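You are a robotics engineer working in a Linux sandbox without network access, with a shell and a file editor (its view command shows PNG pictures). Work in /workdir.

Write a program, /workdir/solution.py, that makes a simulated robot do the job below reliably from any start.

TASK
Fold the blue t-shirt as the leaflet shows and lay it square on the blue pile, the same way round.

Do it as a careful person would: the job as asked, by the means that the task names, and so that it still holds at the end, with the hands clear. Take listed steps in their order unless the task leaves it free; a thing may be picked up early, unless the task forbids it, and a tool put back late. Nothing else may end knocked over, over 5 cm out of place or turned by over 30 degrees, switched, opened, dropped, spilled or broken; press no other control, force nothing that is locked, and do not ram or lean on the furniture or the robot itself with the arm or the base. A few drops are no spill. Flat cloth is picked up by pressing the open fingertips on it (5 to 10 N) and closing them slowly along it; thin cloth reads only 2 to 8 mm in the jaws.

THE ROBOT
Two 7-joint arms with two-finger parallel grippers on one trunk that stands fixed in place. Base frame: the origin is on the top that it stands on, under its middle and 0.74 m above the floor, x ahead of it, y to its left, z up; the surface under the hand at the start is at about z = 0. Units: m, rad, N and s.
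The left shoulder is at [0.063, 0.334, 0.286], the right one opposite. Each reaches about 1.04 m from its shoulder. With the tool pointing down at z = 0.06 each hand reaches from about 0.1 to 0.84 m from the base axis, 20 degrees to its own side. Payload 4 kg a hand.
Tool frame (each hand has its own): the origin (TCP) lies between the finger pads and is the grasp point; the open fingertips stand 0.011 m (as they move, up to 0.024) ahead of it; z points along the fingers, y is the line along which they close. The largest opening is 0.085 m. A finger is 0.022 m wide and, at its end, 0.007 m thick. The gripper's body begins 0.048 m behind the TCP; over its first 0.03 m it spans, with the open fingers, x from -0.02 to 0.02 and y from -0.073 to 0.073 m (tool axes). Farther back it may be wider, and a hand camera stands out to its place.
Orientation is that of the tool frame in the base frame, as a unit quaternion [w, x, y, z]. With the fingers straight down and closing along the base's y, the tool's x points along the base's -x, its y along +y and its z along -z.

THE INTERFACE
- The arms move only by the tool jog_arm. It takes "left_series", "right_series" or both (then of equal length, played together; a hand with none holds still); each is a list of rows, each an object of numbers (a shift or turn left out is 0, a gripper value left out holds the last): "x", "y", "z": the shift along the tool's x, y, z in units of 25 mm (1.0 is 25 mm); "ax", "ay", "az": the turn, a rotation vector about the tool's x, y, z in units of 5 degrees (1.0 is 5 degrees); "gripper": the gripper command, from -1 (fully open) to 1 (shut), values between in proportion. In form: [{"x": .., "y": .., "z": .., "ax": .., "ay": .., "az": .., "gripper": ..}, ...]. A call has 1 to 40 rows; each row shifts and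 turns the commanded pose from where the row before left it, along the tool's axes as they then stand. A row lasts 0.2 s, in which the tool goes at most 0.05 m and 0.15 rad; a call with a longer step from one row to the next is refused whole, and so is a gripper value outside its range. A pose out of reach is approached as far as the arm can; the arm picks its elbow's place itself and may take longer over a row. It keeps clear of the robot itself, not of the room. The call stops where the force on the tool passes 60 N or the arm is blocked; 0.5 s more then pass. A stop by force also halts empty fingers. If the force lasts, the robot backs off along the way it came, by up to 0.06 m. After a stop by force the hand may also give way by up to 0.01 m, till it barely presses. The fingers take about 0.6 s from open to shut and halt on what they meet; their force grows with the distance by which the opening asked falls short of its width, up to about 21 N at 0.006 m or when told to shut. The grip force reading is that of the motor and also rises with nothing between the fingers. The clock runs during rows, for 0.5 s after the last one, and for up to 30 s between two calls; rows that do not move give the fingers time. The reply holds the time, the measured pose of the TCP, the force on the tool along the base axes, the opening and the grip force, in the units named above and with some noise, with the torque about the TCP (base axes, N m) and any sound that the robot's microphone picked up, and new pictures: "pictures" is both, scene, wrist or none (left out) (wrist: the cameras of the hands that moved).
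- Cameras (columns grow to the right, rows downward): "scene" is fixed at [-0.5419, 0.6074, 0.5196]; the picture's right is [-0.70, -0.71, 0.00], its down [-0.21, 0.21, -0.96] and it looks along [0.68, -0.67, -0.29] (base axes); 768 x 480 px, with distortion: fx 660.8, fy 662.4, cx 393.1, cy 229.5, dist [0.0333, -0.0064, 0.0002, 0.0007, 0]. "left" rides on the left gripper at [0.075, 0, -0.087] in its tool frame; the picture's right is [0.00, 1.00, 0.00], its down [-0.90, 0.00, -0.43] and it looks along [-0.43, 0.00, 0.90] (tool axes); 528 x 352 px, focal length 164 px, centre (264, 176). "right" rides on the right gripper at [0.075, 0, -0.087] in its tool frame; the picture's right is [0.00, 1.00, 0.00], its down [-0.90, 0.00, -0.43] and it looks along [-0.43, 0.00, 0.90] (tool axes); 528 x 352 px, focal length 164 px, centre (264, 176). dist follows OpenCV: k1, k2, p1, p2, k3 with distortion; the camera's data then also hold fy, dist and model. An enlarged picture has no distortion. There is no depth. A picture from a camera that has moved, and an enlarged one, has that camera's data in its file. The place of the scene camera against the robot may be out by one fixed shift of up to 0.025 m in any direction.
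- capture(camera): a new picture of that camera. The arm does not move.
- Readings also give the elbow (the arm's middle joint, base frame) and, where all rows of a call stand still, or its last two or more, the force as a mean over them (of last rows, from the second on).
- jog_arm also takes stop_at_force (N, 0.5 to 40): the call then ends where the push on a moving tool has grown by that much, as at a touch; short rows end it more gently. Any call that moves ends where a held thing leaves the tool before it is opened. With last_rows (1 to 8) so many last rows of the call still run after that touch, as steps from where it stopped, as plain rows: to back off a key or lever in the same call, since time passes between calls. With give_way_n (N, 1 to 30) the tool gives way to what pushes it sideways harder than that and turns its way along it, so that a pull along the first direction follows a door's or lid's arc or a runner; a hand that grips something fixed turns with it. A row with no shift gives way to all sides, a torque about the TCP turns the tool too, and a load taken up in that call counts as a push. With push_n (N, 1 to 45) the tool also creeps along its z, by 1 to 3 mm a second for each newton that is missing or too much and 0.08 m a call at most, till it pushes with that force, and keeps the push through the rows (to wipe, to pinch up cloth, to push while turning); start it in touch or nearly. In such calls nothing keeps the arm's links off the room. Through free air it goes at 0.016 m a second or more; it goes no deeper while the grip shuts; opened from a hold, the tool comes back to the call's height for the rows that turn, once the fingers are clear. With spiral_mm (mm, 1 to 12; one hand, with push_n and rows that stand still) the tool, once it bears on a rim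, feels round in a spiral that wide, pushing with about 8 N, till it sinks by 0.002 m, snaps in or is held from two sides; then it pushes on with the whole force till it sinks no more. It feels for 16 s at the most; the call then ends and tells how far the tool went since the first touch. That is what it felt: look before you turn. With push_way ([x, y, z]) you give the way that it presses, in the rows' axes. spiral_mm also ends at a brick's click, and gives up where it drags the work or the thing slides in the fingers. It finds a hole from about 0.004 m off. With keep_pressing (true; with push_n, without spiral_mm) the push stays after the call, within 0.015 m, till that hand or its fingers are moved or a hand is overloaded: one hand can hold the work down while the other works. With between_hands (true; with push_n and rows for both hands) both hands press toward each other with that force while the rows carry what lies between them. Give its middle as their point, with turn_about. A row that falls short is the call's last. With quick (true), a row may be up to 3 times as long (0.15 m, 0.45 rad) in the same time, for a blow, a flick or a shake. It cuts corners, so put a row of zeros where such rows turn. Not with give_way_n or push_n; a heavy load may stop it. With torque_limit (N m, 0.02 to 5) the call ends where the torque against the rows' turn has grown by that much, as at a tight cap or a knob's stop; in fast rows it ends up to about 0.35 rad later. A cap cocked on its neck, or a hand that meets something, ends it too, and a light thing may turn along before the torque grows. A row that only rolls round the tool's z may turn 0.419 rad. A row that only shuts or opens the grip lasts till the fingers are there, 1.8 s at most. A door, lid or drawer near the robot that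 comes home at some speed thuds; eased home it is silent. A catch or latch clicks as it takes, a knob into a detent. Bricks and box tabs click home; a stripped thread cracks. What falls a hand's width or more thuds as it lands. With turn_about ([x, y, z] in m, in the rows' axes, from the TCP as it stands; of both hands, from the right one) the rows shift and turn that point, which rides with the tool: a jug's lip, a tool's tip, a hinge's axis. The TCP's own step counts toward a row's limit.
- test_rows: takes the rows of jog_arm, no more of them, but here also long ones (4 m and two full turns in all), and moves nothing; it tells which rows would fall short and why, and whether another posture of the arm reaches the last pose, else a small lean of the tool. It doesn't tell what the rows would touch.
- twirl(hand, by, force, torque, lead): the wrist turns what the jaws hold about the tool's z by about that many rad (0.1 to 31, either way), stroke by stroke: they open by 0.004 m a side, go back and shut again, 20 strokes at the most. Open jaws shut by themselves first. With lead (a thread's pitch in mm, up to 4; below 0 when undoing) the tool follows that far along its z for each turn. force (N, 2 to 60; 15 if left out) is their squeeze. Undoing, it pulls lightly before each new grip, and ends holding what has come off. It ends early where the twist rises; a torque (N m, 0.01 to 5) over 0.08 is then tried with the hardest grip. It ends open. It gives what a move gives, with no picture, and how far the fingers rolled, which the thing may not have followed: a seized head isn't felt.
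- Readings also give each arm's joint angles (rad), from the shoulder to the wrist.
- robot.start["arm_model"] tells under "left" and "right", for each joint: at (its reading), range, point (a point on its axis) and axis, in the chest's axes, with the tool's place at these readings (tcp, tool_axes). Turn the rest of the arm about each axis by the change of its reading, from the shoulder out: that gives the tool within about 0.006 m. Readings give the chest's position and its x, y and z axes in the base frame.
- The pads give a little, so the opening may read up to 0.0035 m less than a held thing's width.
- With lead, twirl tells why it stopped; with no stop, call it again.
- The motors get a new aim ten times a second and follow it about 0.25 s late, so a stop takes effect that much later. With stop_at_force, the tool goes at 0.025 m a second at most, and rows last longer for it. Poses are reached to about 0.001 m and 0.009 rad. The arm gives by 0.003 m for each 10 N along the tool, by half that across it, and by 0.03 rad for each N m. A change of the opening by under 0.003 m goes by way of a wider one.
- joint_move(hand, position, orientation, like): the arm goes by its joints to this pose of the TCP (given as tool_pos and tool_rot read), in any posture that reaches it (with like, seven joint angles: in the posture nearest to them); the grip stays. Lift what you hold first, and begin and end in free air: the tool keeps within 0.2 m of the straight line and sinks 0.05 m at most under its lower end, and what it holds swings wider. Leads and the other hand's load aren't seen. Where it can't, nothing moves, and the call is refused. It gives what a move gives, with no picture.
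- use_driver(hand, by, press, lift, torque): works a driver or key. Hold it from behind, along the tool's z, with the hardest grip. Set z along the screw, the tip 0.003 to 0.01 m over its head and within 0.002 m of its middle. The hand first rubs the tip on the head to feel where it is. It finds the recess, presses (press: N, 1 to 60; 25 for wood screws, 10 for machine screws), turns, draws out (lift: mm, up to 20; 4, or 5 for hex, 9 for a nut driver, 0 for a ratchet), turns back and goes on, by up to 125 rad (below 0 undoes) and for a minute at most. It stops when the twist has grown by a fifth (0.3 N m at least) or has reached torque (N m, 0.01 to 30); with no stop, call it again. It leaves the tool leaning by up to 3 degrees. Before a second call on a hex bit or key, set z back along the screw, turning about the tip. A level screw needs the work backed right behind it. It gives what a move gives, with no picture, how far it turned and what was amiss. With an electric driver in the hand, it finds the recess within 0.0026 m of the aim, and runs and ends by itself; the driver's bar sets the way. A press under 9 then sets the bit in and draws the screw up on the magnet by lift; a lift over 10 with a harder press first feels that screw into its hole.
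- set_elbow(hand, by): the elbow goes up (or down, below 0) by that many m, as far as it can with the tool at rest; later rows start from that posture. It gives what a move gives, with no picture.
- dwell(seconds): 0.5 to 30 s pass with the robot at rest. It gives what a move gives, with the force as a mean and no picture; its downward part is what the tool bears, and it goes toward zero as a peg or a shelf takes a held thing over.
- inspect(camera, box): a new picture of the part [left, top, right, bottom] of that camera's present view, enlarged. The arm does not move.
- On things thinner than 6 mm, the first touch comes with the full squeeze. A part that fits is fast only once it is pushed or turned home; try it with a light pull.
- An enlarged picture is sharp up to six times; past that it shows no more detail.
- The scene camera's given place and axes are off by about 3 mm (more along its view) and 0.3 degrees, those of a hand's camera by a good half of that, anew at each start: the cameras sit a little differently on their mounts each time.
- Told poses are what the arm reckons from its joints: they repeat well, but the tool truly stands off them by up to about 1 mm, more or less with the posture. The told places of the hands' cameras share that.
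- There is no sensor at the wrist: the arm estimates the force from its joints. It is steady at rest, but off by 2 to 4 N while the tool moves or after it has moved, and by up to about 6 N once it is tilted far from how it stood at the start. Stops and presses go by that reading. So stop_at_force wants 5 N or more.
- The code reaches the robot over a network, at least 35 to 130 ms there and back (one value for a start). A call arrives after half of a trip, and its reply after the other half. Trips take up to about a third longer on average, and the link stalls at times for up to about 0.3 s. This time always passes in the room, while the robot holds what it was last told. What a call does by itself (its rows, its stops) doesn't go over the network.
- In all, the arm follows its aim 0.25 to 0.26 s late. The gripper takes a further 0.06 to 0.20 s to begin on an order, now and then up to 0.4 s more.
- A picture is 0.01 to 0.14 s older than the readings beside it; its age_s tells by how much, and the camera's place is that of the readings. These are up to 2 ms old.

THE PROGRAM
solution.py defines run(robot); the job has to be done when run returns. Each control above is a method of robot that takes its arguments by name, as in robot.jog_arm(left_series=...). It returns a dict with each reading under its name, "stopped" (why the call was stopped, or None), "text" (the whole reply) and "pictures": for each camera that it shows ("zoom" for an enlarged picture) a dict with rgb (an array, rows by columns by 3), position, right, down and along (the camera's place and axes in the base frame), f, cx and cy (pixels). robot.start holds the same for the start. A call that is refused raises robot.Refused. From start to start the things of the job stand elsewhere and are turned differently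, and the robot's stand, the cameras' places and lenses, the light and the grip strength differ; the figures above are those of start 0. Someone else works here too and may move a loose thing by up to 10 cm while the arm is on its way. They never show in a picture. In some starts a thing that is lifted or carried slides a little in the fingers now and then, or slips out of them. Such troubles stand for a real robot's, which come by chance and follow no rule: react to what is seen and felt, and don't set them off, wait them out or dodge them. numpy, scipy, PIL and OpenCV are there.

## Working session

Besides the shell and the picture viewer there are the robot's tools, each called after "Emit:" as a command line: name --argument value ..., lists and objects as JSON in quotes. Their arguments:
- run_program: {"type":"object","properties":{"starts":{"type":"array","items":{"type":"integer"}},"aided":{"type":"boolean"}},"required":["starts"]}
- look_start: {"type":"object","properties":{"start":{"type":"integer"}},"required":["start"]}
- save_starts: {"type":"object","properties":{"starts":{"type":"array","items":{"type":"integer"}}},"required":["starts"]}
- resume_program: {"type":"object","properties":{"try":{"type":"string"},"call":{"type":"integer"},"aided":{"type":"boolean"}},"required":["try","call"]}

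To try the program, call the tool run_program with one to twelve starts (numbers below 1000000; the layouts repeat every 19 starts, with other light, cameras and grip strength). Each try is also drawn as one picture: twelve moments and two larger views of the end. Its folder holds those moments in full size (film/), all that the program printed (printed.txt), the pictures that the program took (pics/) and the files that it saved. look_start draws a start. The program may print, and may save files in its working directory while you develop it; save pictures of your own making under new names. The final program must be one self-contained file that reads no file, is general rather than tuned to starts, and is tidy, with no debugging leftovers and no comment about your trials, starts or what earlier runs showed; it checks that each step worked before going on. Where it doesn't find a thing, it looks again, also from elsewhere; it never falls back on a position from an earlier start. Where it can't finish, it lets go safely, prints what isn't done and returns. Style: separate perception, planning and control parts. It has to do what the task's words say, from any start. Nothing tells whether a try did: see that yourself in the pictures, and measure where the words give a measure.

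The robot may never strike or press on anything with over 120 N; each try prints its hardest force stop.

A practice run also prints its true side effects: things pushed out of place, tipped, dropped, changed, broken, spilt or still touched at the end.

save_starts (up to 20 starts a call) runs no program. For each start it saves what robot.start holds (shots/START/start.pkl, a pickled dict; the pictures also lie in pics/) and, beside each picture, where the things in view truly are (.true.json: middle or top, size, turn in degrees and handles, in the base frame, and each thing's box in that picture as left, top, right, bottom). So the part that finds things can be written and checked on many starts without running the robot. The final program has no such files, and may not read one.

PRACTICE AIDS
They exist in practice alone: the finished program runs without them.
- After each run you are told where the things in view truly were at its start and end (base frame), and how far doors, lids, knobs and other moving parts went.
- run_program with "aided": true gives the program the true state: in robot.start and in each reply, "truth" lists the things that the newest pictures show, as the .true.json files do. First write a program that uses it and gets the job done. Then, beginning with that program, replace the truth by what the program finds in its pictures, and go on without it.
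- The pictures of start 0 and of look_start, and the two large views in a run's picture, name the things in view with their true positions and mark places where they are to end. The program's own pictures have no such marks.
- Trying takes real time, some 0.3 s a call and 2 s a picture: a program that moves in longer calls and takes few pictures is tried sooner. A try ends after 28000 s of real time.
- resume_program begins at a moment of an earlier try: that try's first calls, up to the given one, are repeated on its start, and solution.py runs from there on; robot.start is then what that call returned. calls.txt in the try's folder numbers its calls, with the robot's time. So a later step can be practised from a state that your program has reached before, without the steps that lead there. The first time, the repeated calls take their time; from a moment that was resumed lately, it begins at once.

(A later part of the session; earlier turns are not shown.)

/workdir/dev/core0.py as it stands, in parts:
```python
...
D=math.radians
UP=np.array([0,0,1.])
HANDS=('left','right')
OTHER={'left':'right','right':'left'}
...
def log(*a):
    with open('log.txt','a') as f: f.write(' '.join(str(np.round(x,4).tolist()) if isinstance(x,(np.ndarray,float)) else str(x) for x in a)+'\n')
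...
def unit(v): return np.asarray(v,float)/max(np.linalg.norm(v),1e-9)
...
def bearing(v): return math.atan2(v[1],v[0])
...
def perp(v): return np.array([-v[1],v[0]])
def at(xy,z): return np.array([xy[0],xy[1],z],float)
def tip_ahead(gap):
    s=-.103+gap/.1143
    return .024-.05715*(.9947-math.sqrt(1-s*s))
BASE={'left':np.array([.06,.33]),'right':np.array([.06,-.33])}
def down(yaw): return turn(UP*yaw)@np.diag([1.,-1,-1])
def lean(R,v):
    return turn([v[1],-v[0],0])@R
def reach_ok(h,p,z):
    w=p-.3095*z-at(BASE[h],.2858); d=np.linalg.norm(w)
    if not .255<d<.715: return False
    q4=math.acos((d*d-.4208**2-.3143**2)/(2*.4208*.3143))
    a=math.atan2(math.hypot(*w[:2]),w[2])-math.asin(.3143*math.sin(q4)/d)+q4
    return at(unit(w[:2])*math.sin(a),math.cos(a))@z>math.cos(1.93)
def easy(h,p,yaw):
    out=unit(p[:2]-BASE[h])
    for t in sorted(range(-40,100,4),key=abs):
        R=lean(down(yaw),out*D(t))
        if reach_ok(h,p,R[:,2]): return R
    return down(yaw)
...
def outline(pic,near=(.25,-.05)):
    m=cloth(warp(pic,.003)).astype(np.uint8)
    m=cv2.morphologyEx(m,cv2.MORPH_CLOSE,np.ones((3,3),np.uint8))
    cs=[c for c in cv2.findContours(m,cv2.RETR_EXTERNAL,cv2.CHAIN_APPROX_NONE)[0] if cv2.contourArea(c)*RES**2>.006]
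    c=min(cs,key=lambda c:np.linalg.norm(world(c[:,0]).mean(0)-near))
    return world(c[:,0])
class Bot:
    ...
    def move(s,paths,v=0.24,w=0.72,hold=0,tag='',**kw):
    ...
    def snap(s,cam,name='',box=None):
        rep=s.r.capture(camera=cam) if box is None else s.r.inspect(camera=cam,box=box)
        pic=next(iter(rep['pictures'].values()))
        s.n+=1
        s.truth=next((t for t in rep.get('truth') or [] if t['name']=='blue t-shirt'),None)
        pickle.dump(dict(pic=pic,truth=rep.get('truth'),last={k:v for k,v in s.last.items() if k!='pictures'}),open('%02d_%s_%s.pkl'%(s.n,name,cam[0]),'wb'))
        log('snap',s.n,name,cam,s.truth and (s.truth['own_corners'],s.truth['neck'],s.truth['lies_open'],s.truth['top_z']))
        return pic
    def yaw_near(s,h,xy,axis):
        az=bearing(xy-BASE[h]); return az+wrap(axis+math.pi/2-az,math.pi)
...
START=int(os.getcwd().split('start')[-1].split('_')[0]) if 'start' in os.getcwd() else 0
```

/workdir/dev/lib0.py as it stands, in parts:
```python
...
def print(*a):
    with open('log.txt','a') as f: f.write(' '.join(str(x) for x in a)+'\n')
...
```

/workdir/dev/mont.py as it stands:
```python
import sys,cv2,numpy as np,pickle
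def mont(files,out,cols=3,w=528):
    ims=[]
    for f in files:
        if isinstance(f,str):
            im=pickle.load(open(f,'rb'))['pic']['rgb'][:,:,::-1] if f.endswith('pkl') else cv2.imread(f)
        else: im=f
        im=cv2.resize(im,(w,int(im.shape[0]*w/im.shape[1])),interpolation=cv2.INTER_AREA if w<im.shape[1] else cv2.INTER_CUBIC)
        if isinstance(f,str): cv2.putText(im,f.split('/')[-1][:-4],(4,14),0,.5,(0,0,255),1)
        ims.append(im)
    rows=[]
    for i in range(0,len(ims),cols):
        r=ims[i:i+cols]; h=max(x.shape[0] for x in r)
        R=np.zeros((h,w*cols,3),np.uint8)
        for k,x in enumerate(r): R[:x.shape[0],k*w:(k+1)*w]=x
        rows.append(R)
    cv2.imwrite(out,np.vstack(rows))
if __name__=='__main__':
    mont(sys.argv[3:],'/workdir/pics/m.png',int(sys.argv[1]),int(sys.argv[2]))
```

View /workdir/pics/m.png

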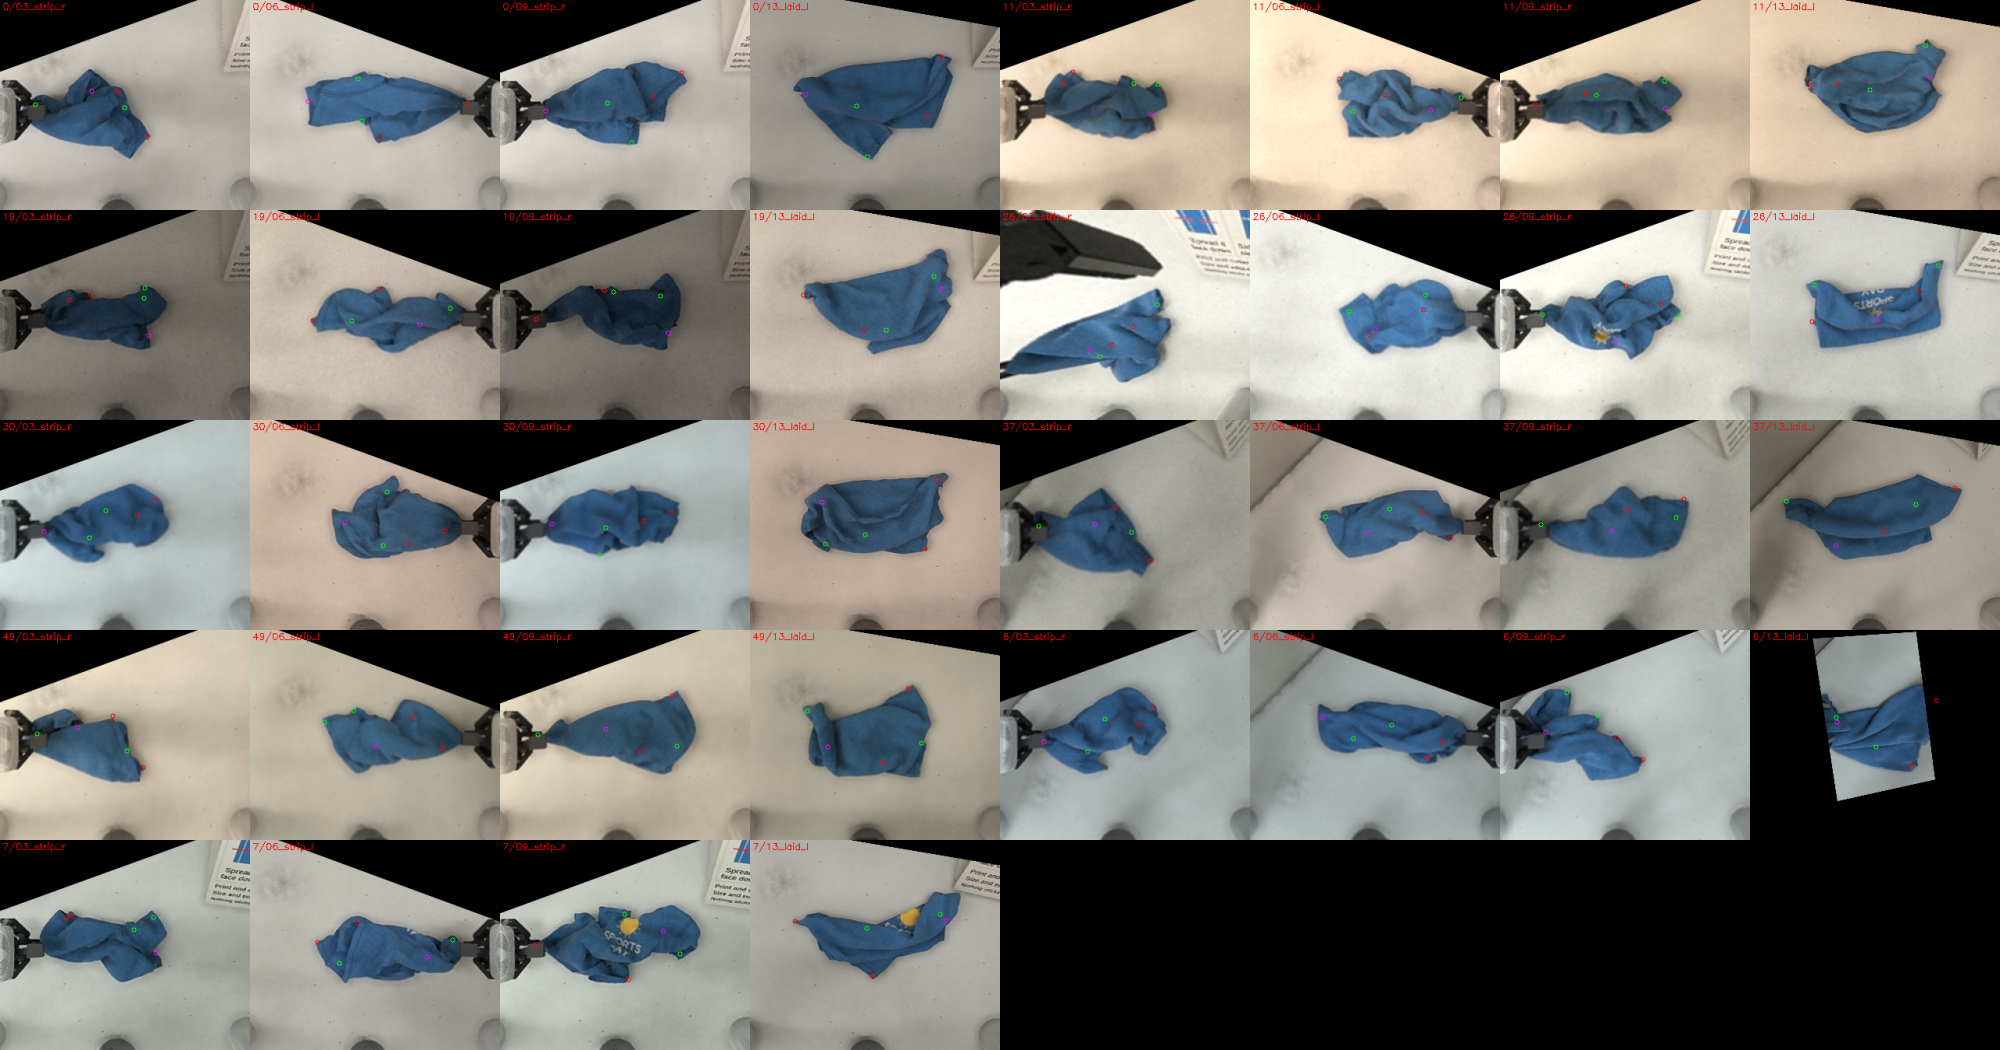

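```bash
cd /workdir; python3 - <<'EOF'
import pickle,glob,numpy as np
np.set_printoptions(suppress=True,linewidth=200)
for s in [0,7,11,19,26,30,49,6,37]:
    for f in sorted(glob.glob(f'runs/006_start{s}/*hang_*.pkl')):
        d=pickle.load(open(f,'rb')); l=d['last']
        h='left' if l['left_finger_gap']<.02 else 'right'
        t=[t for t in d['truth'] if t['name']=='blue t-shirt']
        if t: print(f[9:-11],h[0],l[h+'_finger_gap'],((np.array(t[0]['own_corners']+[t[0]['neck']])-l[h+'_tool_pos'])*100).round().astype(int).tolist())
for s in [37,6,26]:
    for f in sorted(glob.glob(f'runs/006_start{s}/*.pkl'))[::2]:
        l=pickle.load(open(f,'rb'))['last']; print(f[9:-4],l['left_tool_pos'],l['left_joint angles'],l['left_elbow']) if s!=26 else print(f[9:-4],l['right_tool_pos'],l['right_joint angles'])
EOF
grep -v snap runs/006_start37/log.txt | grep -B1 '|' | cut -c1-150
python3 dev/mont.py 4 500 runs/006_start{0,7,19,26}/{05,08,11,12}_hang*.pkl
```

```text
start0/02 l 0.0067 [[5, -3, -27], [-8, 1, -44], [-1, 9, -44], [-1, 1, -3], [3, 0, -24]]
start0/05 r 0.0024 [[-2, 6, -31], [0, -1, -3], [4, -3, -36], [-7, -6, -50], [4, 5, -47]]
start0/08 l 0.004 [[0, -2, -41], [8, -8, -44], [-2, -8, -26], [-3, -1, -19], [-1, -1, -3]]
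start7/02 l 0.0056 [[8, 1, -12], [4, 1, -8], [8, -8, -34], [5, -3, -38], [2, -9, -37]]
start7/05 r 0.0036 [[0, 5, -47], [7, 5, -32], [2, 1, -3], [-4, 4, -43], [0, -4, -19]]
start7/08 l 0.0028 [[-1, 1, -2], [-1, -10, -26], [-3, -8, -48], [8, -2, -34], [3, -4, -44]]
start11/02 l 0.0065 [[7, 1, -11], [3, 1, -8], [6, -9, -33], [7, -4, -37], [0, -7, -37]]
start11/05 r 0.004 [[7, 2, -45], [7, -5, -30], [1, 0, -4], [-1, 2, -42], [2, -3, -18]]
start11/08 l 0.0043 [[-1, 2, -4], [3, -1, -12], [7, -9, -37], [3, 7, -36], [1, -8, -40]]
start19/02 l 0.0069 [[8, 0, -11], [4, 2, -7], [10, -6, -33], [6, -6, -38], [-3, -11, -37]]
start19/05 r 0.0045 [[-1, 6, -46], [9, -2, -33], [2, -2, -7], [-2, 1, -41], [3, -4, -16]]
start19/08 l 0.0039 [[-2, 1, -3], [6, 1, -25], [6, -4, -46], [3, 4, -34], [-3, -13, -41]]
start26/02 l 0.0035 [[6, -10, -14], [1, -5, -14], [-2, -2, -14], [12, -16, -14], [0, 1, -5]]
start26/05 r 0.0045 [[4, -2, -15], [-2, 1, -32], [3, 3, -37], [7, -2, -15], [0, 7, -22]]
start26/08 l 0.0032 [[4, 2, -46], [11, -2, -29], [0, 0, -2], [6, -6, -42], [-5, -11, -21]]
start30/02 l 0.0039 [[7, -4, -40], [4, -1, -36], [-1, -1, -17], [4, 2, -26], [-2, 0, -4]]
start30/05 r 0.0039 [[-3, 1, -7], [-5, 1, -19], [-6, -1, -39], [9, -2, -34], [2, 8, -37]]
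start30/08 l 0.0047 [[4, -5, -41], [1, -3, -37], [-5, -6, -17], [-1, 1, -27], [1, -2, -3]]
start49/02 l 0.0073 [[5, -3, -27], [-8, 3, -44], [-5, 9, -44], [0, 1, -3], [4, 3, -23]]
start49/05 r 0.0036 [[5, -1, -16], [-3, 0, -10], [7, 3, -38], [6, 11, -39], [-2, 0, -40]]
start49/08 l 0.004 [[-1, -8, -31], [7, 0, -47], [-1, -5, -46], [0, 1, -3], [-4, 2, -23]]
start6/02 l 0.0041 [[7, -3, -40], [3, -1, -36], [-3, -2, -17], [3, 1, -26], [-2, 0, -4]]
start6/05 r 0.0041 [[-2, 0, -8], [-6, -2, -20], [-2, 1, -44], [0, -5, -38], [2, 8, -42]]
start6/08 l 0.0041 [[-6, 0, -44], [-1, 4, -40], [5, -1, -19], [1, -1, -30], [-1, -1, -4]]
start37/02 l 0.0063 [[4, -4, -27], [-8, 2, -43], [-1, 9, -45], [0, 0, -3], [3, 0, -24]]
start37/05 r 0.0032 [[1, -4, -17], [-4, 1, -8], [3, -5, -36], [4, 8, -41], [-2, -2, -41]]
start37/08 l 0.0056 [[2, -2, -28], [6, -7, -43], [2, -3, -45], [0, 0, -3], [-2, 3, -23]]
start37/01_heap_l [0.2595, 0.0001, 0.4603] [1.101, 0.185, 0.103, 1.161, -0.017, 1.794, -0.304] [0.1, 0.263, 0.6991]
start37/03_strip_r [0.2877, 0.1898, 0.0353] [0.567, 0.51, 0.023, 2.435, -0.044, 0.195, 1.061] [0.2359, 0.224, 0.6529]
start37/05_hang_s [0.2163, 0.2502, 0.4546] [0.476, -0.312, 0.002, 1.634, 0.005, 1.82, -0.126] [-0.053, 0.3941, 0.6861]
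start37/07_pinched_l [0.3114, 0.1014, 0.0281] [0.616, 0.604, -0.166, 2.21, 0.297, 0.346, 0.82] [0.258, 0.1969, 0.633]
start37/09_strip_r [0.2897, 0.1906, 0.0373] [0.435, 0.513, -0.136, 2.419, 0.286, 0.229, 0.737] [0.2492, 0.249, 0.653]
start37/11_hang2_s [0.2986, 0.1481, 0.3773] [-0.295, -0.206, -0.475, 1.847, -0.431, 1.374, 1.283] [-0.0271, 0.31, 0.6969]
start37/13_laid_l [0.2601, -0.0001, 0.4597] [0.421, 0.288, -0.901, 1.134, 0.232, 1.817, -1.07] [0.1679, 0.29, 0.6911]
start6/01_heap_l [0.2596, 0.0, 0.4601] [1.297, 0.188, 0.365, 1.164, -0.068, 1.799, -0.258] [0.088, 0.2529, 0.6989]
start6/03_strip_r [0.2891, 0.1908, 0.0359] [0.627, 0.508, 0.115, 2.428, -0.26, 0.222, 1.299] [0.2301, 0.2141, 0.6528]
start6/05_hang_s [0.2209, 0.2511, 0.4561] [0.7, -0.309, 0.148, 1.625, 0.042, 1.826, -0.204] [-0.034, 0.4159, 0.6871]
start6/07_pinched_l [0.3516, 0.1137, 0.026] [0.698, 0.625, 0.093, 2.133, -0.152, 0.394, -1.267] [0.2521, 0.176, 0.6269]
start6/09_strip_r [0.2903, 0.1892, 0.0374] [0.468, 0.508, -0.094, 2.426, 0.204, 0.208, 0.817] [0.2451, 0.243, 0.6539]
start6/11_hang2_s [0.3074, 0.0911, 0.3769] [-0.04, -0.115, -0.487, 1.785, -0.353, 1.264, 1.021] [0.0091, 0.3341, 0.704]
start6/13_laid_l [0.3254, 0.0886, 0.1172] [0.049, 0.384, -0.56, 2.325, -0.274, 0.244, 1.141] [0.2151, 0.3288, 0.6771]
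start26/01_heap_l [0.3914, -0.425, 0.371] [2.007, -0.963, 0.941, 1.602, 0.853, 2.047, 3.063]
start26/03_strip_r [0.3901, -0.4234, 0.371] [2.007, -0.96, 0.941, 1.607, 0.848, 2.047, 3.061]
start26/05_hang_s [0.2808, 0.0178, 0.4016] [3.06, -0.365, 1.653, 1.456, 0.403, 1.511, -0.222]
start26/07_pinched_l [0.2909, -0.2396, 0.0396] [2.707, -0.784, 2.07, 2.517, 1.347, 0.688, -0.197]
start26/09_strip_r [0.2609, -0.1807, 0.4201] [1.269, -0.192, 0.485, 1.646, 0.094, 1.663, -0.438]
start26/11_hang2_s [0.3581, -0.1915, 0.377] [0.117, 0.019, 0.012, 1.674, -0.347, 1.485, 1.679]
start26/13_laid_l [0.299, -0.4972, 0.4592] [-0.08, -0.056, 0.489, 1.419, 0.033, 1.775, 0.574]
lay2 t=65.1 real=877 l p[0.3141, 0.1503, 0.1268] e[-43.1, -6.3, 76.8] F[-1.1, -2.4, 1.3] g5.6 r p[0.3721, -0.2027, 0.1229] e[-47.1, -7.7, 72.9] F[1.8,
   | the left upper arm leant on something, up to 54 N
   | hardest press of base, trunk or arm so far: 37 N
   | stops so far: 1
   | stopped in row 9 (left hand): the arm was blocked (upper arm on something outside); the commanded pose is now the measured one
 t=68.8 real=903 l p[0.2601, -0.0001, 0.4597] e[0.1, -0.1, -0.3] F[-0.8, 1.3, -0.6] g85.1 r p[0.3017, -0.4997, 0.4612] e[1.7, 0.3, 1.2] F[2.0, 0.7, -0
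   | the left upper arm leant on something, up to 25 N
   | hardest press of base, trunk or arm so far: 37 N
   | stops so far: 1
```

View /workdir/pics/m.png

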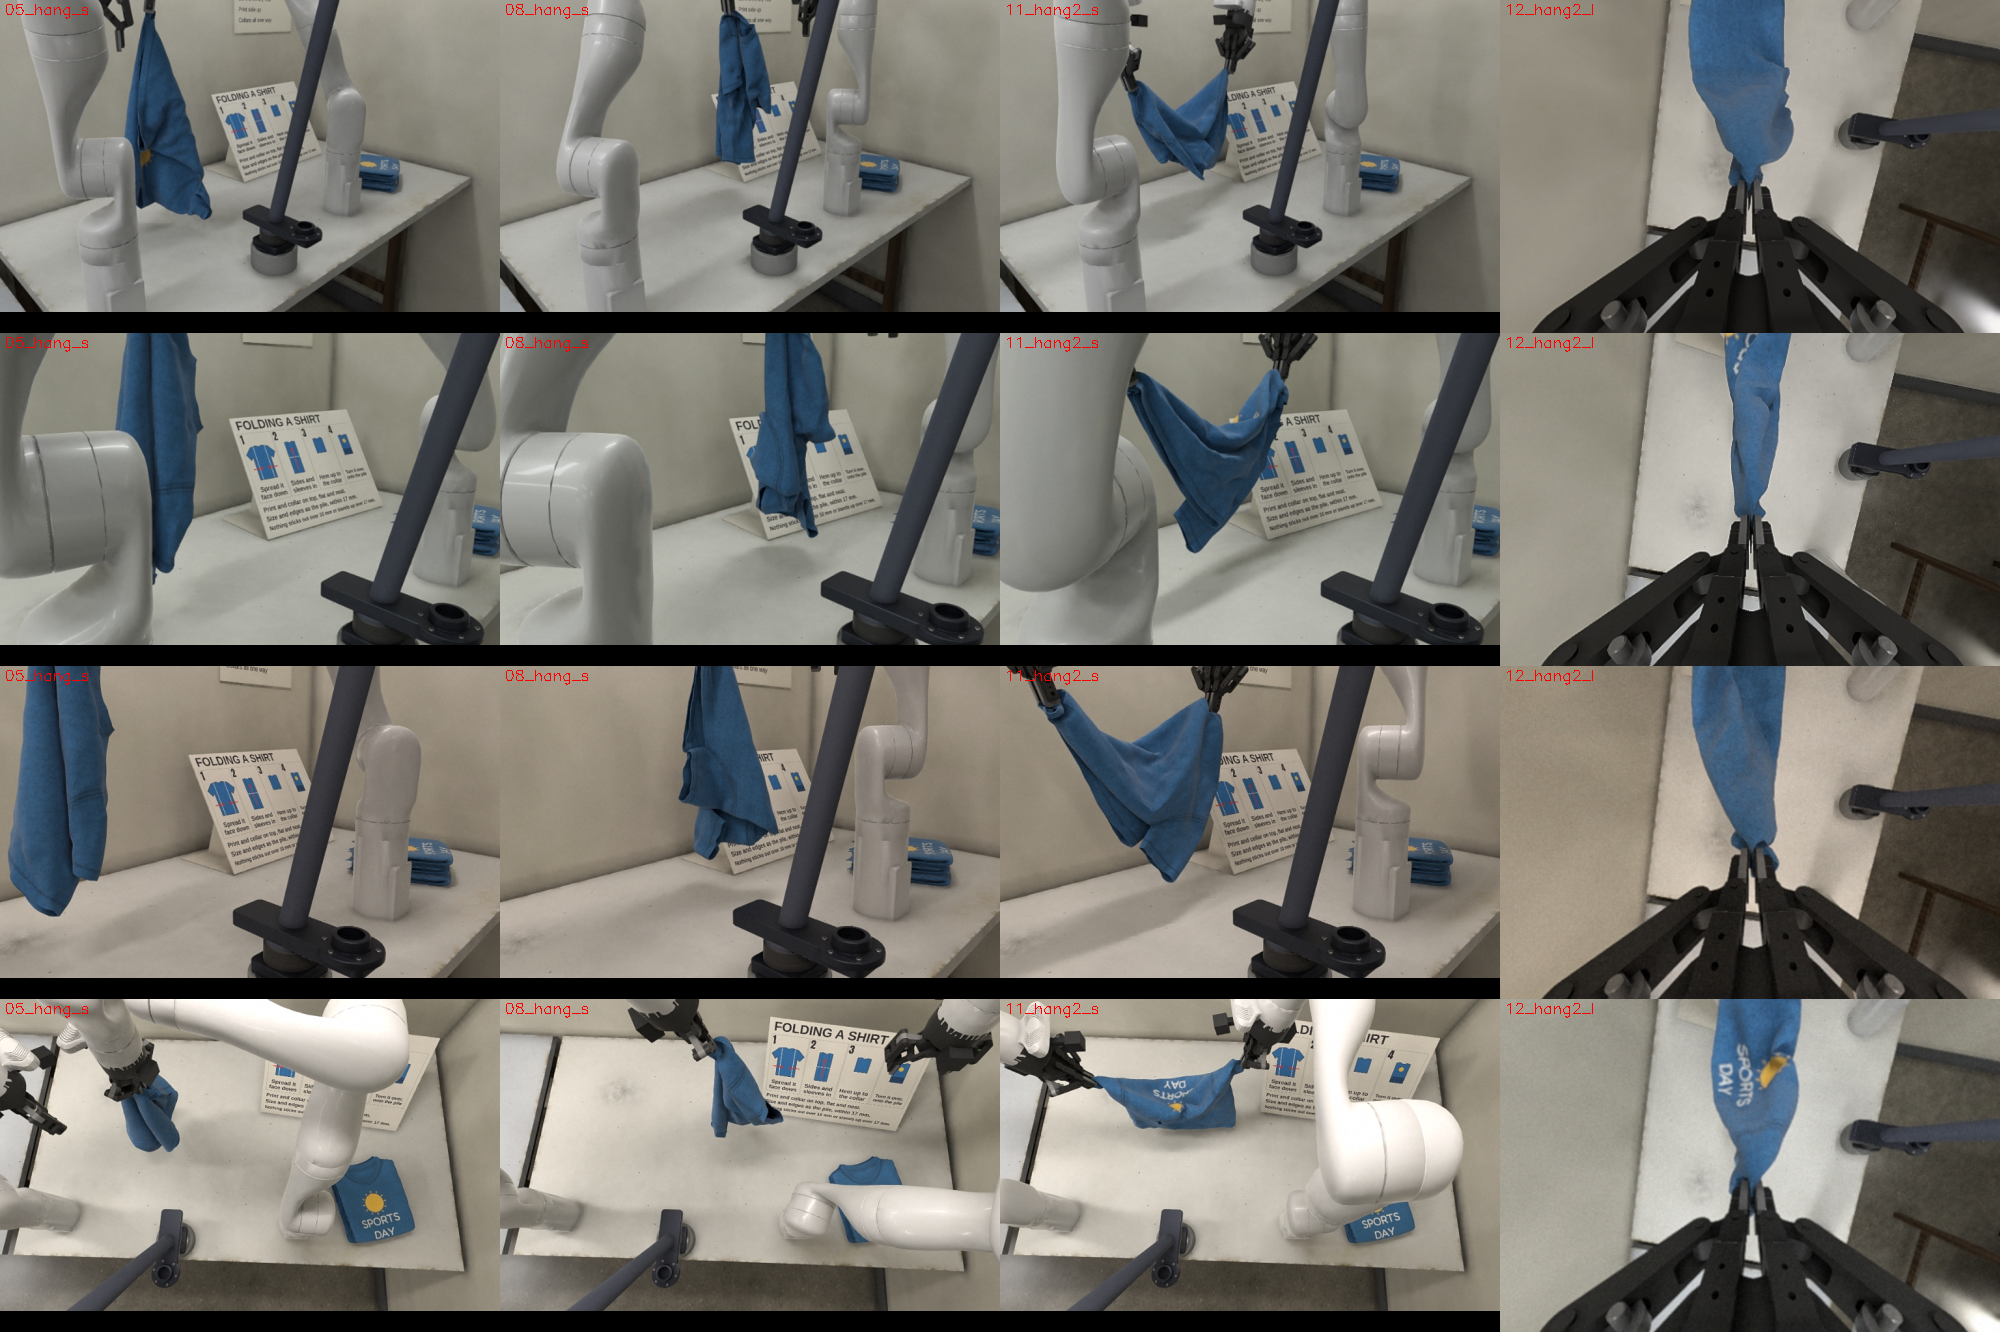

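```bash
cd /workdir; cat > dev/e3.py <<'EOF'
K=(START//19)%12
PARK={'left':([.3,.22,.42],D(-30)),'right':([.3,-.3,.42],D(10))}
def tip(c,d,depth=.016):
    s=c@d; p=c[np.argmax(s)]
    near=c[np.linalg.norm(c-p,axis=1)<.035]
    inw=unit(unit(near.mean(0)-p)-.3*d)
    return p+inw*depth,inw
def pinch(b,spots,gap=.035,dz=.001,leans=None,n=4):
    Rs={};zs={};xy={}
    for h,(p,ax) in spots.items():
        yaw=b.yaw_near(h,p,ax); R=easy(h,at(p,.025),yaw)
        if R[2,2]>-.997: R=easy(h,at(p,.025),bearing(p-BASE[h])); log('forced axis',h)
        elif leans and reach_ok(h,at(p,.025),lean(down(yaw),leans[h])[:,2]): R=lean(down(yaw),leans[h])
        Rs[h]=R; zs[h]=-R[2,2]*tip_ahead(gap)+.011*abs(R[2,0])+dz; xy[h]=p-R[:2,2]*.02
    b.move({h:[(at(xy[h],.09),Rs[h],gap),(at(xy[h],zs[h]+.01),None,None,2),(at(xy[h],zs[h]),None,None,2)] for h in spots},tag='down')
    b.move({h:[(at(xy[h],zs[h]-Rs[h][2,2]*(tip_ahead(g)-tip_ahead(gap))+.00005*(i+1)),None,g) for i,g in enumerate(np.linspace(gap,0,n+1)[1:])] for h in spots},tag='pinch')
def release(b,hs,gap=.035):
    b.move({h:[(b.cmd[h][0]+UP*.0005,None,gap,2),(b.cmd[h][0]+UP*.003,None,None,2),(b.cmd[h][0]-b.cmd[h][1][:,2]*.04+UP*.03,None,None,2)] for h in hs},tag='release')
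def look(b,name):
    b.move({'left':[([.27,0,.42],D(-5))],'right':[PARK['right']]},tag='look')
    pic=b.snap('left',name,[100,0,428,218]); t=b.truth
    return pic,np.array(t['own_corners'])[:,:2],np.array(t['neck'])[:2]
def pair(b,c,span,z,Rs,tilt=0):
    out={}
    for h,sg in(('left',1),('right',-1)):
        p=at([c[0],c[1]+sg*span/2],z)
        for t in range(0,60,5):
            R=lean(Rs[h],np.array([D(t)*(1 if c[0]>.3 else -1),0]))
            if reach_ok(h,p,R[:,2]): break
        out[h]=(p,R)
    return out
def seq(*ws): return {h:[w[h] for w in ws] for h in HANDS}
def run(robot):
    b=Bot(robot)
    b.move({'left':[([.35,0,.42],D(-120)),([.26,.0,.46],D(-40))],'right':[([.36,-.5,.42],D(-100)),([.3,-.45,.46],D(0))]})
    c=outline(b.snap('left','heap'),(.2,-.1))
    m=c.mean(0); d=unit(c[np.argmax(np.linalg.norm(c-m,axis=1)+.3*c[:,0])]-m)
    p,inw=tip(c,d,.02)
    pinch(b,{'left':(p,bearing(perp(inw)))},.04,.003)
    b.move({'left':[(at(p,.15),None),([.3,-.17,.52],D(-70))]},tag='lift',hold=2)
    b.snap('scene','hang')
    b.move({'left':[([.3,-.13,.47],D(-70)),([.3,.05,.36],D(-60)),([.3,.18,.27],D(-50))],'right':[(None,),([.28,-.3,.42],D(20)),([.25,-.16,.35],D(30))]},tag='strip',v=.2)
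    c=outline(b.snap('right','strip'))
    p,inw=tip(c,np.array([0,-1.]))
    oc=np.array(b.truth['own_corners']); s=oc[2,:2]
    ps=c[np.argmin(np.linalg.norm(c-s,axis=1))]; log('far',p,'sleeve',s,ps)
    near=c[np.linalg.norm(c-ps,axis=1)<.035]; inw=unit(unit(near.mean(0)-ps)+[0,.7]); p=s+inw*.012
    pinch(b,{'right':(p,bearing(perp(inw)))})
    Rs={'left':down(D(-70)),'right':down(D(70))}
    b.move({'left':[([.3,.15,.33],None)],'right':[(at(p,.15),None)]})
    b.move(seq(pair(b,(.25,0),.36,.36,Rs)),tag='up')
    for sp in(.39,.41,.43):
        r=b.move(seq(pair(b,(.25,0),sp,.36,Rs)),tag='stretch%.2f'%sp)
        if r['right_wrist_force'][1]-r['left_wrist_force'][1]>9: break
    b.snap('scene','taut'); b.snap('left','taut')
    b.move(seq(pair(b,(.2,0),sp,.35,Rs),pair(b,(.32,0),sp,.26,Rs),pair(b,(.53,0),sp,.045,Rs)),tag='lay',v=.2)
    release(b,HANDS,.05)
    pic,oc,neck=look(b,'laid1')
    hem=oc[:2][np.argsort(-oc[:2,1])]; e=unit(hem[0]-hem[1]); f=-perp(e)
    if f@(oc[2:].mean(0)-hem.mean(0))<0: f=-f
    if np.linalg.norm(hem[0]-hem[1])<.17: return
    pinch(b,{'left':(hem[0]+.016*(f-e),bearing(f+e)),'right':(hem[1]+.016*(f+e),bearing(f-e))})
    Rs={'left':down(D(-45)),'right':down(D(45))}; sp=.255
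    b.move(seq(pair(b,(.3,0),sp,.25,Rs),pair(b,(.4,0),sp,.46,Rs),pair(b,(.54,0),sp,.48,Rs)),tag='up2',hold=2)
    b.snap('scene','hang2')
    b.move(seq(pair(b,(.4,0),sp,.36,Rs),pair(b,(.25,0),sp,.19,Rs),pair(b,(.14,0),sp,.05,Rs)),tag='lay2',v=.2)
    release(b,HANDS)
    pic,oc,neck=look(b,'laid2')
    if b.truth['lies_open']<.7: return
    o=oc[:2].mean(0); a=unit(neck-o); n=perp(a)
    across=K%2; rot=D([0,35,50][K//2%3]); two=K>=6
    def fold(pts,sg,half=.088):
        spots={h:(p,bearing(n if across else a)) for h,p in pts.items()}
        pinch(b,spots)
        path={}
        for h,p in pts.items():
            r=(p-o)@n*sg-half; c=p-n*sg*r; R=b.cmd[h][1]; path[h]=[]
            rr=rot if reach_ok(h,at(c-n*sg*r,.03),lean(R,n*sg*rot)[:,2]) else 0
            for t in np.linspace(0,1,7)[1:]:
                Rt=lean(R,n*sg*rr*t)
                path[h].append((at(c+n*sg*r*math.cos(t*math.pi),.003+.012*t+.75*r*math.sin(t*math.pi))-Rt[:,2]*.022,Rt))
        b.move(path,tag='fold',v=.15); b.snap(h,'held')
        release(b,list(pts))
    for sg,h in((1,'left'),(-1,'right')):
        hem=max(oc[:2],key=lambda p:p@n*sg)-n*sg*(.022 if across else .012)+a*.03
        sl=max(oc[2:],key=lambda p:p@n*sg)-n*sg*.025
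        if two: fold({OTHER[h]:sl,h:hem},sg)
        else:
            b.move({OTHER[h]:[PARK[OTHER[h]]]})
            fold({h:sl},sg); b.snap('scene','sleeve'); fold({h:hem},sg)
        pic,oc,_=look(b,'side')
    c=outline(pic); s0=((c-o)@a).min(); s1=((c-o)@a).max(); low=c[(c-o)@a<s0+.04]; w=(low-o)@n
    pts={'left':o+a*(s0+.026)+n*(w.max()-.022),'right':o+a*(s0+.026)+n*(w.min()+.022)}
    pinch(b,{h:(pts[h],bearing(a)) for h in HANDS},dz=.003,leans={'left':-n*D(6),'right':n*D(6)})
    r=(s1-s0)/2-.026; path={}
    for h in HANDS:
        R=b.cmd[h][1]
        path[h]=[(at(pts[h]+a*r*(1-math.cos(t*math.pi)),.003+.02*t+.75*r*math.sin(t*math.pi))-R[:,2]*.022,R) for t in np.linspace(0,1,9)[1:]]
    b.move(path,tag='hem',v=.2); release(b,HANDS)
    pic,oc,_=look(b,'hem')
    c=outline(pic); s=(c-o)@a; w=(c-o)@n; mid=(w.max()+w.min())/2; s1=s[abs(w-mid)<.01].max()
    b.move({'left':[PARK['left']]})
    v=K%3
    if v==0: pinch(b,{'right':(o+n*mid+a*(s1-.035),bearing(n))},.06,.002,n=6)
    if v==1: pinch(b,{'right':(o+n*mid+a*(s1-.028),bearing(a))},.07,.0,n=6)
    if v==2: pinch(b,{'right':(o+n*mid+a*(s.min()+.018),bearing(a))},.05,.0,n=5)
    p=b.cmd['right'][0]; dr=-a if v<2 else a; q=p[:2]+dr*.1
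    b.move({'right':[(at(p[:2]+dr*.02,.12),None),(at(q,.27),None),(at(q-dr*.03,.25),None)]},tag='turn',v=.15,hold=2)
    b.snap('scene','packet');b.snap('left','packet')
    b.move({'right':[(at(q+dr*.08,.17),None),(at(q+dr*.19,.045),None)]},tag='turn',v=.15)
    release(b,['right'],.06)
    look(b,'turned')
EOF
cat dev/core0.py dev/e3.py > solution.py
```

```text
(no output)
```

Emit:
run_program --starts '[11,30,49,68,87,106,125,144,163,182,201,220]' --aided true

```text
start 11: the program ran to its end; ended at 54 s after 21 calls; force stops 0; side effects: none; picture: runs/007_start11/film.png
truly, at the start (base frame, m): blue t-shirt middle [0.193, -0.165, 0.026], its own corners (two of the hem, then the upper outer ends) [[0.21, -0.173, 0.001], [0.183, -0.112, 0.001], [0.165, -0.074, 0.005], [0.251, -0.245, 0.001]], the middle of its top edge [0.206, -0.05, 0.001], 24% lying open; leaflet middle [0.387, -0.605, 0.133], turned -89.0 degrees; folded blue t-shirt middle [0.086, -0.551, 0.052], turned -109.0 degrees; folded blue t-shirt middle [0.094, -0.558, 0.031], turned -108.0 degrees; folded blue t-shirt middle [0.089, -0.549, 0.01], turned -110.0 degrees
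truly, at the end (base frame, m): blue t-shirt middle [0.342, 0.228, 0.017], its own corners (two of the hem, then the upper outer ends) [[0.307, 0.217, 0.013], [0.212, 0.096, 0.006], [0.28, 0.163, 0.001], [0.525, 0.223, 0.013]], the middle of its top edge [0.328, 0.257, 0.008], 31% lying open

start 30: the program ran to its end; ended at 155 s after 72 calls; force stops 0; side effects: none; picture: runs/007_start30/film.png
truly, at the start (base frame, m): blue t-shirt middle [0.193, -0.165, 0.026], its own corners (two of the hem, then the upper outer ends) [[0.21, -0.173, 0.001], [0.183, -0.112, 0.001], [0.165, -0.074, 0.005], [0.251, -0.245, 0.001]], the middle of its top edge [0.206, -0.05, 0.001], 24% lying open; leaflet middle [0.387, -0.605, 0.133], turned -89.0 degrees
truly, at the end (base frame, m): blue t-shirt middle [0.365, -0.035, 0.015], its own corners (two of the hem, then the upper outer ends) [[0.367, 0.013, 0.039], [0.164, -0.04, 0.02], [0.397, -0.128, 0.001], [0.415, 0.036, 0.01]], the middle of its top edge [0.539, -0.031, 0.002], 45% lying open

start 49: the program crashed; ended at 127 s after 62 calls; force stops 0; side effects: none; picture: runs/007_start49/film.png
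truly, at the start (base frame, m): blue t-shirt middle [0.193, -0.165, 0.026], its own corners (two of the hem, then the upper outer ends) [[0.21, -0.173, 0.001], [0.183, -0.112, 0.001], [0.165, -0.074, 0.005], [0.251, -0.245, 0.001]], the middle of its top edge [0.206, -0.05, 0.001], 24% lying open; leaflet middle [0.387, -0.605, 0.133], turned -89.0 degrees; folded blue t-shirt middle [0.086, -0.551, 0.052], turned -109.0 degrees; folded blue t-shirt middle [0.094, -0.558, 0.031], turned -108.0 degrees; folded blue t-shirt middle [0.089, -0.549, 0.01], turned -110.0 degrees
truly, at the end (base frame, m): blue t-shirt middle [0.324, 0.029, 0.009], its own corners (two of the hem, then the upper outer ends) [[0.092, 0.058, 0.016], [0.129, -0.06, 0.016], [0.386, -0.11, 0.001], [0.415, 0.128, 0.024]], the middle of its top edge [0.52, 0.064, 0.002], 65% lying open
Traceback (most recent call last):
  File "solution.py", line 215, in run
    c=outline(pic); s=(c-o)@a; w=(c-o)@n; mid=(w.max()+w.min())/2; s1=s[abs(w-mid)<.01].max()
  File "solution.py", line 57, in outline
    c=min(cs,key=lambda c:np.linalg.norm(world(c[:,0]).mean(0)-near))
ValueError: min() iterable argument is empty

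start 68: the program ran to its end; ended at 168 s after 73 calls; force stops 0; side effects: none; picture: runs/007_start68/film.png
truly, at the start (base frame, m): blue t-shirt middle [0.193, -0.165, 0.026], its own corners (two of the hem, then the upper outer ends) [[0.21, -0.174, 0.001], [0.183, -0.112, 0.001], [0.165, -0.074, 0.005], [0.25, -0.245, 0.001]], the middle of its top edge [0.206, -0.051, 0.001], 24% lying open; leaflet middle [0.387, -0.605, 0.133], turned -89.0 degrees; folded blue t-shirt middle [0.086, -0.551, 0.052], turned -109.0 degrees; folded blue t-shirt middle [0.094, -0.558, 0.031], turned -108.0 degrees; folded blue t-shirt middle [0.089, -0.549, 0.01], turned -110.0 degrees
truly, at the end (base frame, m): blue t-shirt middle [0.282, -0.005, 0.022], its own corners (two of the hem, then the upper outer ends) [[0.315, 0.046, 0.058], [0.172, -0.065, 0.002], [0.394, 0.002, 0.015], [0.38, 0.028, 0.018]], the middle of its top edge [0.198, 0.019, 0.03], 28% lying open

start 87: the program ran to its end; ended at 62 s after 29 calls; force stops 2, the hardest at 60 N; side effects: none; picture: runs/007_start87/film.png
truly, at the start (base frame, m): blue t-shirt middle [0.193, -0.165, 0.026], its own corners (two of the hem, then the upper outer ends) [[0.21, -0.174, 0.001], [0.183, -0.112, 0.001], [0.165, -0.074, 0.005], [0.25, -0.245, 0.001]], the middle of its top edge [0.206, -0.051, 0.001], 24% lying open; leaflet middle [0.387, -0.605, 0.133], turned -89.0 degrees; folded blue t-shirt middle [0.086, -0.551, 0.052], turned -109.0 degrees; folded blue t-shirt middle [0.094, -0.558, 0.031], turned -108.0 degrees; folded blue t-shirt middle [0.089, -0.549, 0.01], turned -110.0 degrees
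truly, at the end (base frame, m): blue t-shirt middle [0.517, -0.014, 0.013], its own corners (two of the hem, then the upper outer ends) [[0.597, -0.017, 0.007], [0.476, -0.245, 0.007], [0.548, -0.201, 0.002], [0.453, 0.175, 0.019]], the middle of its top edge [0.593, 0.022, 0.002], 34% lying open

start 106: the program ran to its end; ended at 63 s after 28 calls; force stops 0; side effects: none; picture: runs/007_start106/film.png
truly, at the start (base frame, m): blue t-shirt middle [0.193, -0.165, 0.026], its own corners (two of the hem, then the upper outer ends) [[0.21, -0.174, 0.001], [0.183, -0.112, 0.001], [0.165, -0.074, 0.005], [0.25, -0.245, 0.001]], the middle of its top edge [0.206, -0.051, 0.001], 24% lying open; leaflet middle [0.387, -0.605, 0.133], turned -89.0 degrees
truly, at the end (base frame, m): blue t-shirt middle [0.231, 0.094, 0.019], its own corners (two of the hem, then the upper outer ends) [[0.238, 0.051, 0.024], [0.145, -0.088, 0.022], [0.283, 0.037, 0.01], [0.301, 0.182, 0.001]], the middle of its top edge [0.337, 0.078, 0.006], 30% lying open

start 125: the program ran to its end; ended at 52 s after 27 calls; force stops 2, the hardest at 66 N; side effects: none; picture: runs/007_start125/film.png
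truly, at the start (base frame, m): blue t-shirt middle [0.193, -0.165, 0.026], its own corners (two of the hem, then the upper outer ends) [[0.21, -0.173, 0.001], [0.183, -0.112, 0.001], [0.165, -0.074, 0.005], [0.251, -0.245, 0.001]], the middle of its top edge [0.206, -0.05, 0.001], 24% lying open; leaflet middle [0.387, -0.605, 0.133], turned -89.0 degrees; folded blue t-shirt middle [0.086, -0.551, 0.052], turned -109.0 degrees; folded blue t-shirt middle [0.094, -0.558, 0.031], turned -108.0 degrees; folded blue t-shirt middle [0.089, -0.549, 0.01], turned -110.0 degrees
truly, at the end (base frame, m): blue t-shirt middle [0.504, -0.024, 0.012], its own corners (two of the hem, then the upper outer ends) [[0.583, -0.045, 0.012], [0.448, -0.241, 0.003], [0.515, -0.213, 0.002], [0.492, 0.182, 0.023]], the middle of its top edge [0.592, 0.012, 0.002], 36% lying open

start 144: the program ran to its end; ended at 60 s after 27 calls; force stops 2, the hardest at 60 N; side effects: none; picture: runs/007_start144/film.png
truly, at the start (base frame, m): blue t-shirt middle [0.193, -0.165, 0.026], its own corners (two of the hem, then the upper outer ends) [[0.21, -0.174, 0.001], [0.183, -0.112, 0.001], [0.165, -0.074, 0.005], [0.25, -0.245, 0.001]], the middle of its top edge [0.206, -0.051, 0.001], 24% lying open; leaflet middle [0.387, -0.605, 0.133], turned -89.0 degrees
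truly, at the end (base frame, m): blue t-shirt middle [0.474, 0.051, 0.012], its own corners (two of the hem, then the upper outer ends) [[0.585, 0.015, 0.002], [0.485, -0.156, 0.018], [0.355, -0.12, 0.001], [0.531, 0.221, 0.014]], the middle of its top edge [0.366, 0.105, 0.002], 47% lying open

start 163: the program ran to its end; ended at 71 s after 27 calls; force stops 0; side effects: none; picture: runs/007_start163/film.png
truly, at the start (base frame, m): blue t-shirt middle [0.193, -0.165, 0.026], its own corners (two of the hem, then the upper outer ends) [[0.21, -0.174, 0.001], [0.183, -0.112, 0.001], [0.165, -0.074, 0.005], [0.25, -0.245, 0.001]], the middle of its top edge [0.206, -0.051, 0.001], 24% lying open; leaflet middle [0.387, -0.605, 0.133], turned -89.0 degrees; folded blue t-shirt middle [0.086, -0.551, 0.052], turned -109.0 degrees; folded blue t-shirt middle [0.094, -0.558, 0.031], turned -108.0 degrees; folded blue t-shirt middle [0.089, -0.549, 0.01], turned -110.0 degrees
truly, at the end (base frame, m): blue t-shirt middle [0.346, 0.029, 0.023], its own corners (two of the hem, then the upper outer ends) [[0.375, 0.018, 0.068], [0.251, -0.027, 0.002], [0.334, -0.053, 0.001], [0.41, 0.144, 0.001]], the middle of its top edge [0.392, 0.008, 0.017], 27% lying open

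start 182: the program ran to its end; ended at 76 s after 29 calls; force stops 0; side effects: none; picture: runs/007_start182/film.png
truly, at the start (base frame, m): blue t-shirt middle [0.193, -0.165, 0.026], its own corners (two of the hem, then the upper outer ends) [[0.21, -0.174, 0.001], [0.183, -0.112, 0.001], [0.165, -0.074, 0.005], [0.25, -0.245, 0.001]], the middle of its top edge [0.206, -0.051, 0.001], 24% lying open; leaflet middle [0.387, -0.605, 0.133], turned -89.0 degrees
truly, at the end (base frame, m): blue t-shirt middle [0.262, 0.051, 0.014], its own corners (two of the hem, then the upper outer ends) [[0.289, -0.021, 0.03], [0.127, -0.111, 0.016], [0.329, -0.047, 0.001], [0.389, 0.207, 0.001]], the middle of its top edge [0.352, 0.08, 0.009], 45% lying open

start 201: the program ran to its end; ended at 136 s after 59 calls; force stops 0; side effects: none; picture: runs/007_start201/film.png
truly, at the start (base frame, m): blue t-shirt middle [0.193, -0.165, 0.026], its own corners (two of the hem, then the upper outer ends) [[0.21, -0.174, 0.001], [0.183, -0.112, 0.001], [0.165, -0.074, 0.005], [0.25, -0.245, 0.001]], the middle of its top edge [0.206, -0.051, 0.001], 24% lying open; leaflet middle [0.387, -0.605, 0.133], turned -89.0 degrees
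truly, at the end (base frame, m): blue t-shirt middle [0.309, -0.023, 0.01], its own corners (two of the hem, then the upper outer ends) [[0.106, 0.079, 0.021], [0.114, -0.058, 0.002], [0.371, -0.122, 0.001], [0.383, 0.087, 0.006]], the middle of its top edge [0.5, -0.029, 0.002], 55% lying open

start 220: the program ran to its end; ended at 59 s after 29 calls; force stops 0; side effects: none; picture: runs/007_start220/film.png
truly, at the start (base frame, m): blue t-shirt middle [0.193, -0.165, 0.026], its own corners (two of the hem, then the upper outer ends) [[0.21, -0.174, 0.001], [0.183, -0.112, 0.001], [0.165, -0.074, 0.005], [0.25, -0.245, 0.001]], the middle of its top edge [0.206, -0.051, 0.001], 24% lying open; leaflet middle [0.387, -0.605, 0.133], turned -89.0 degrees; folded blue t-shirt middle [0.086, -0.551, 0.052], turned -109.0 degrees; folded blue t-shirt middle [0.094, -0.558, 0.031], turned -108.0 degrees; folded blue t-shirt middle [0.089, -0.549, 0.01], turned -110.0 degrees
truly, at the end (base frame, m): blue t-shirt middle [0.297, 0.033, 0.012], its own corners (two of the hem, then the upper outer ends) [[0.198, 0.018, 0.014], [0.077, -0.052, 0.002], [0.375, -0.096, 0.002], [0.421, 0.162, 0.005]], the middle of its top edge [0.409, 0.06, 0.002], 60% lying open
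```

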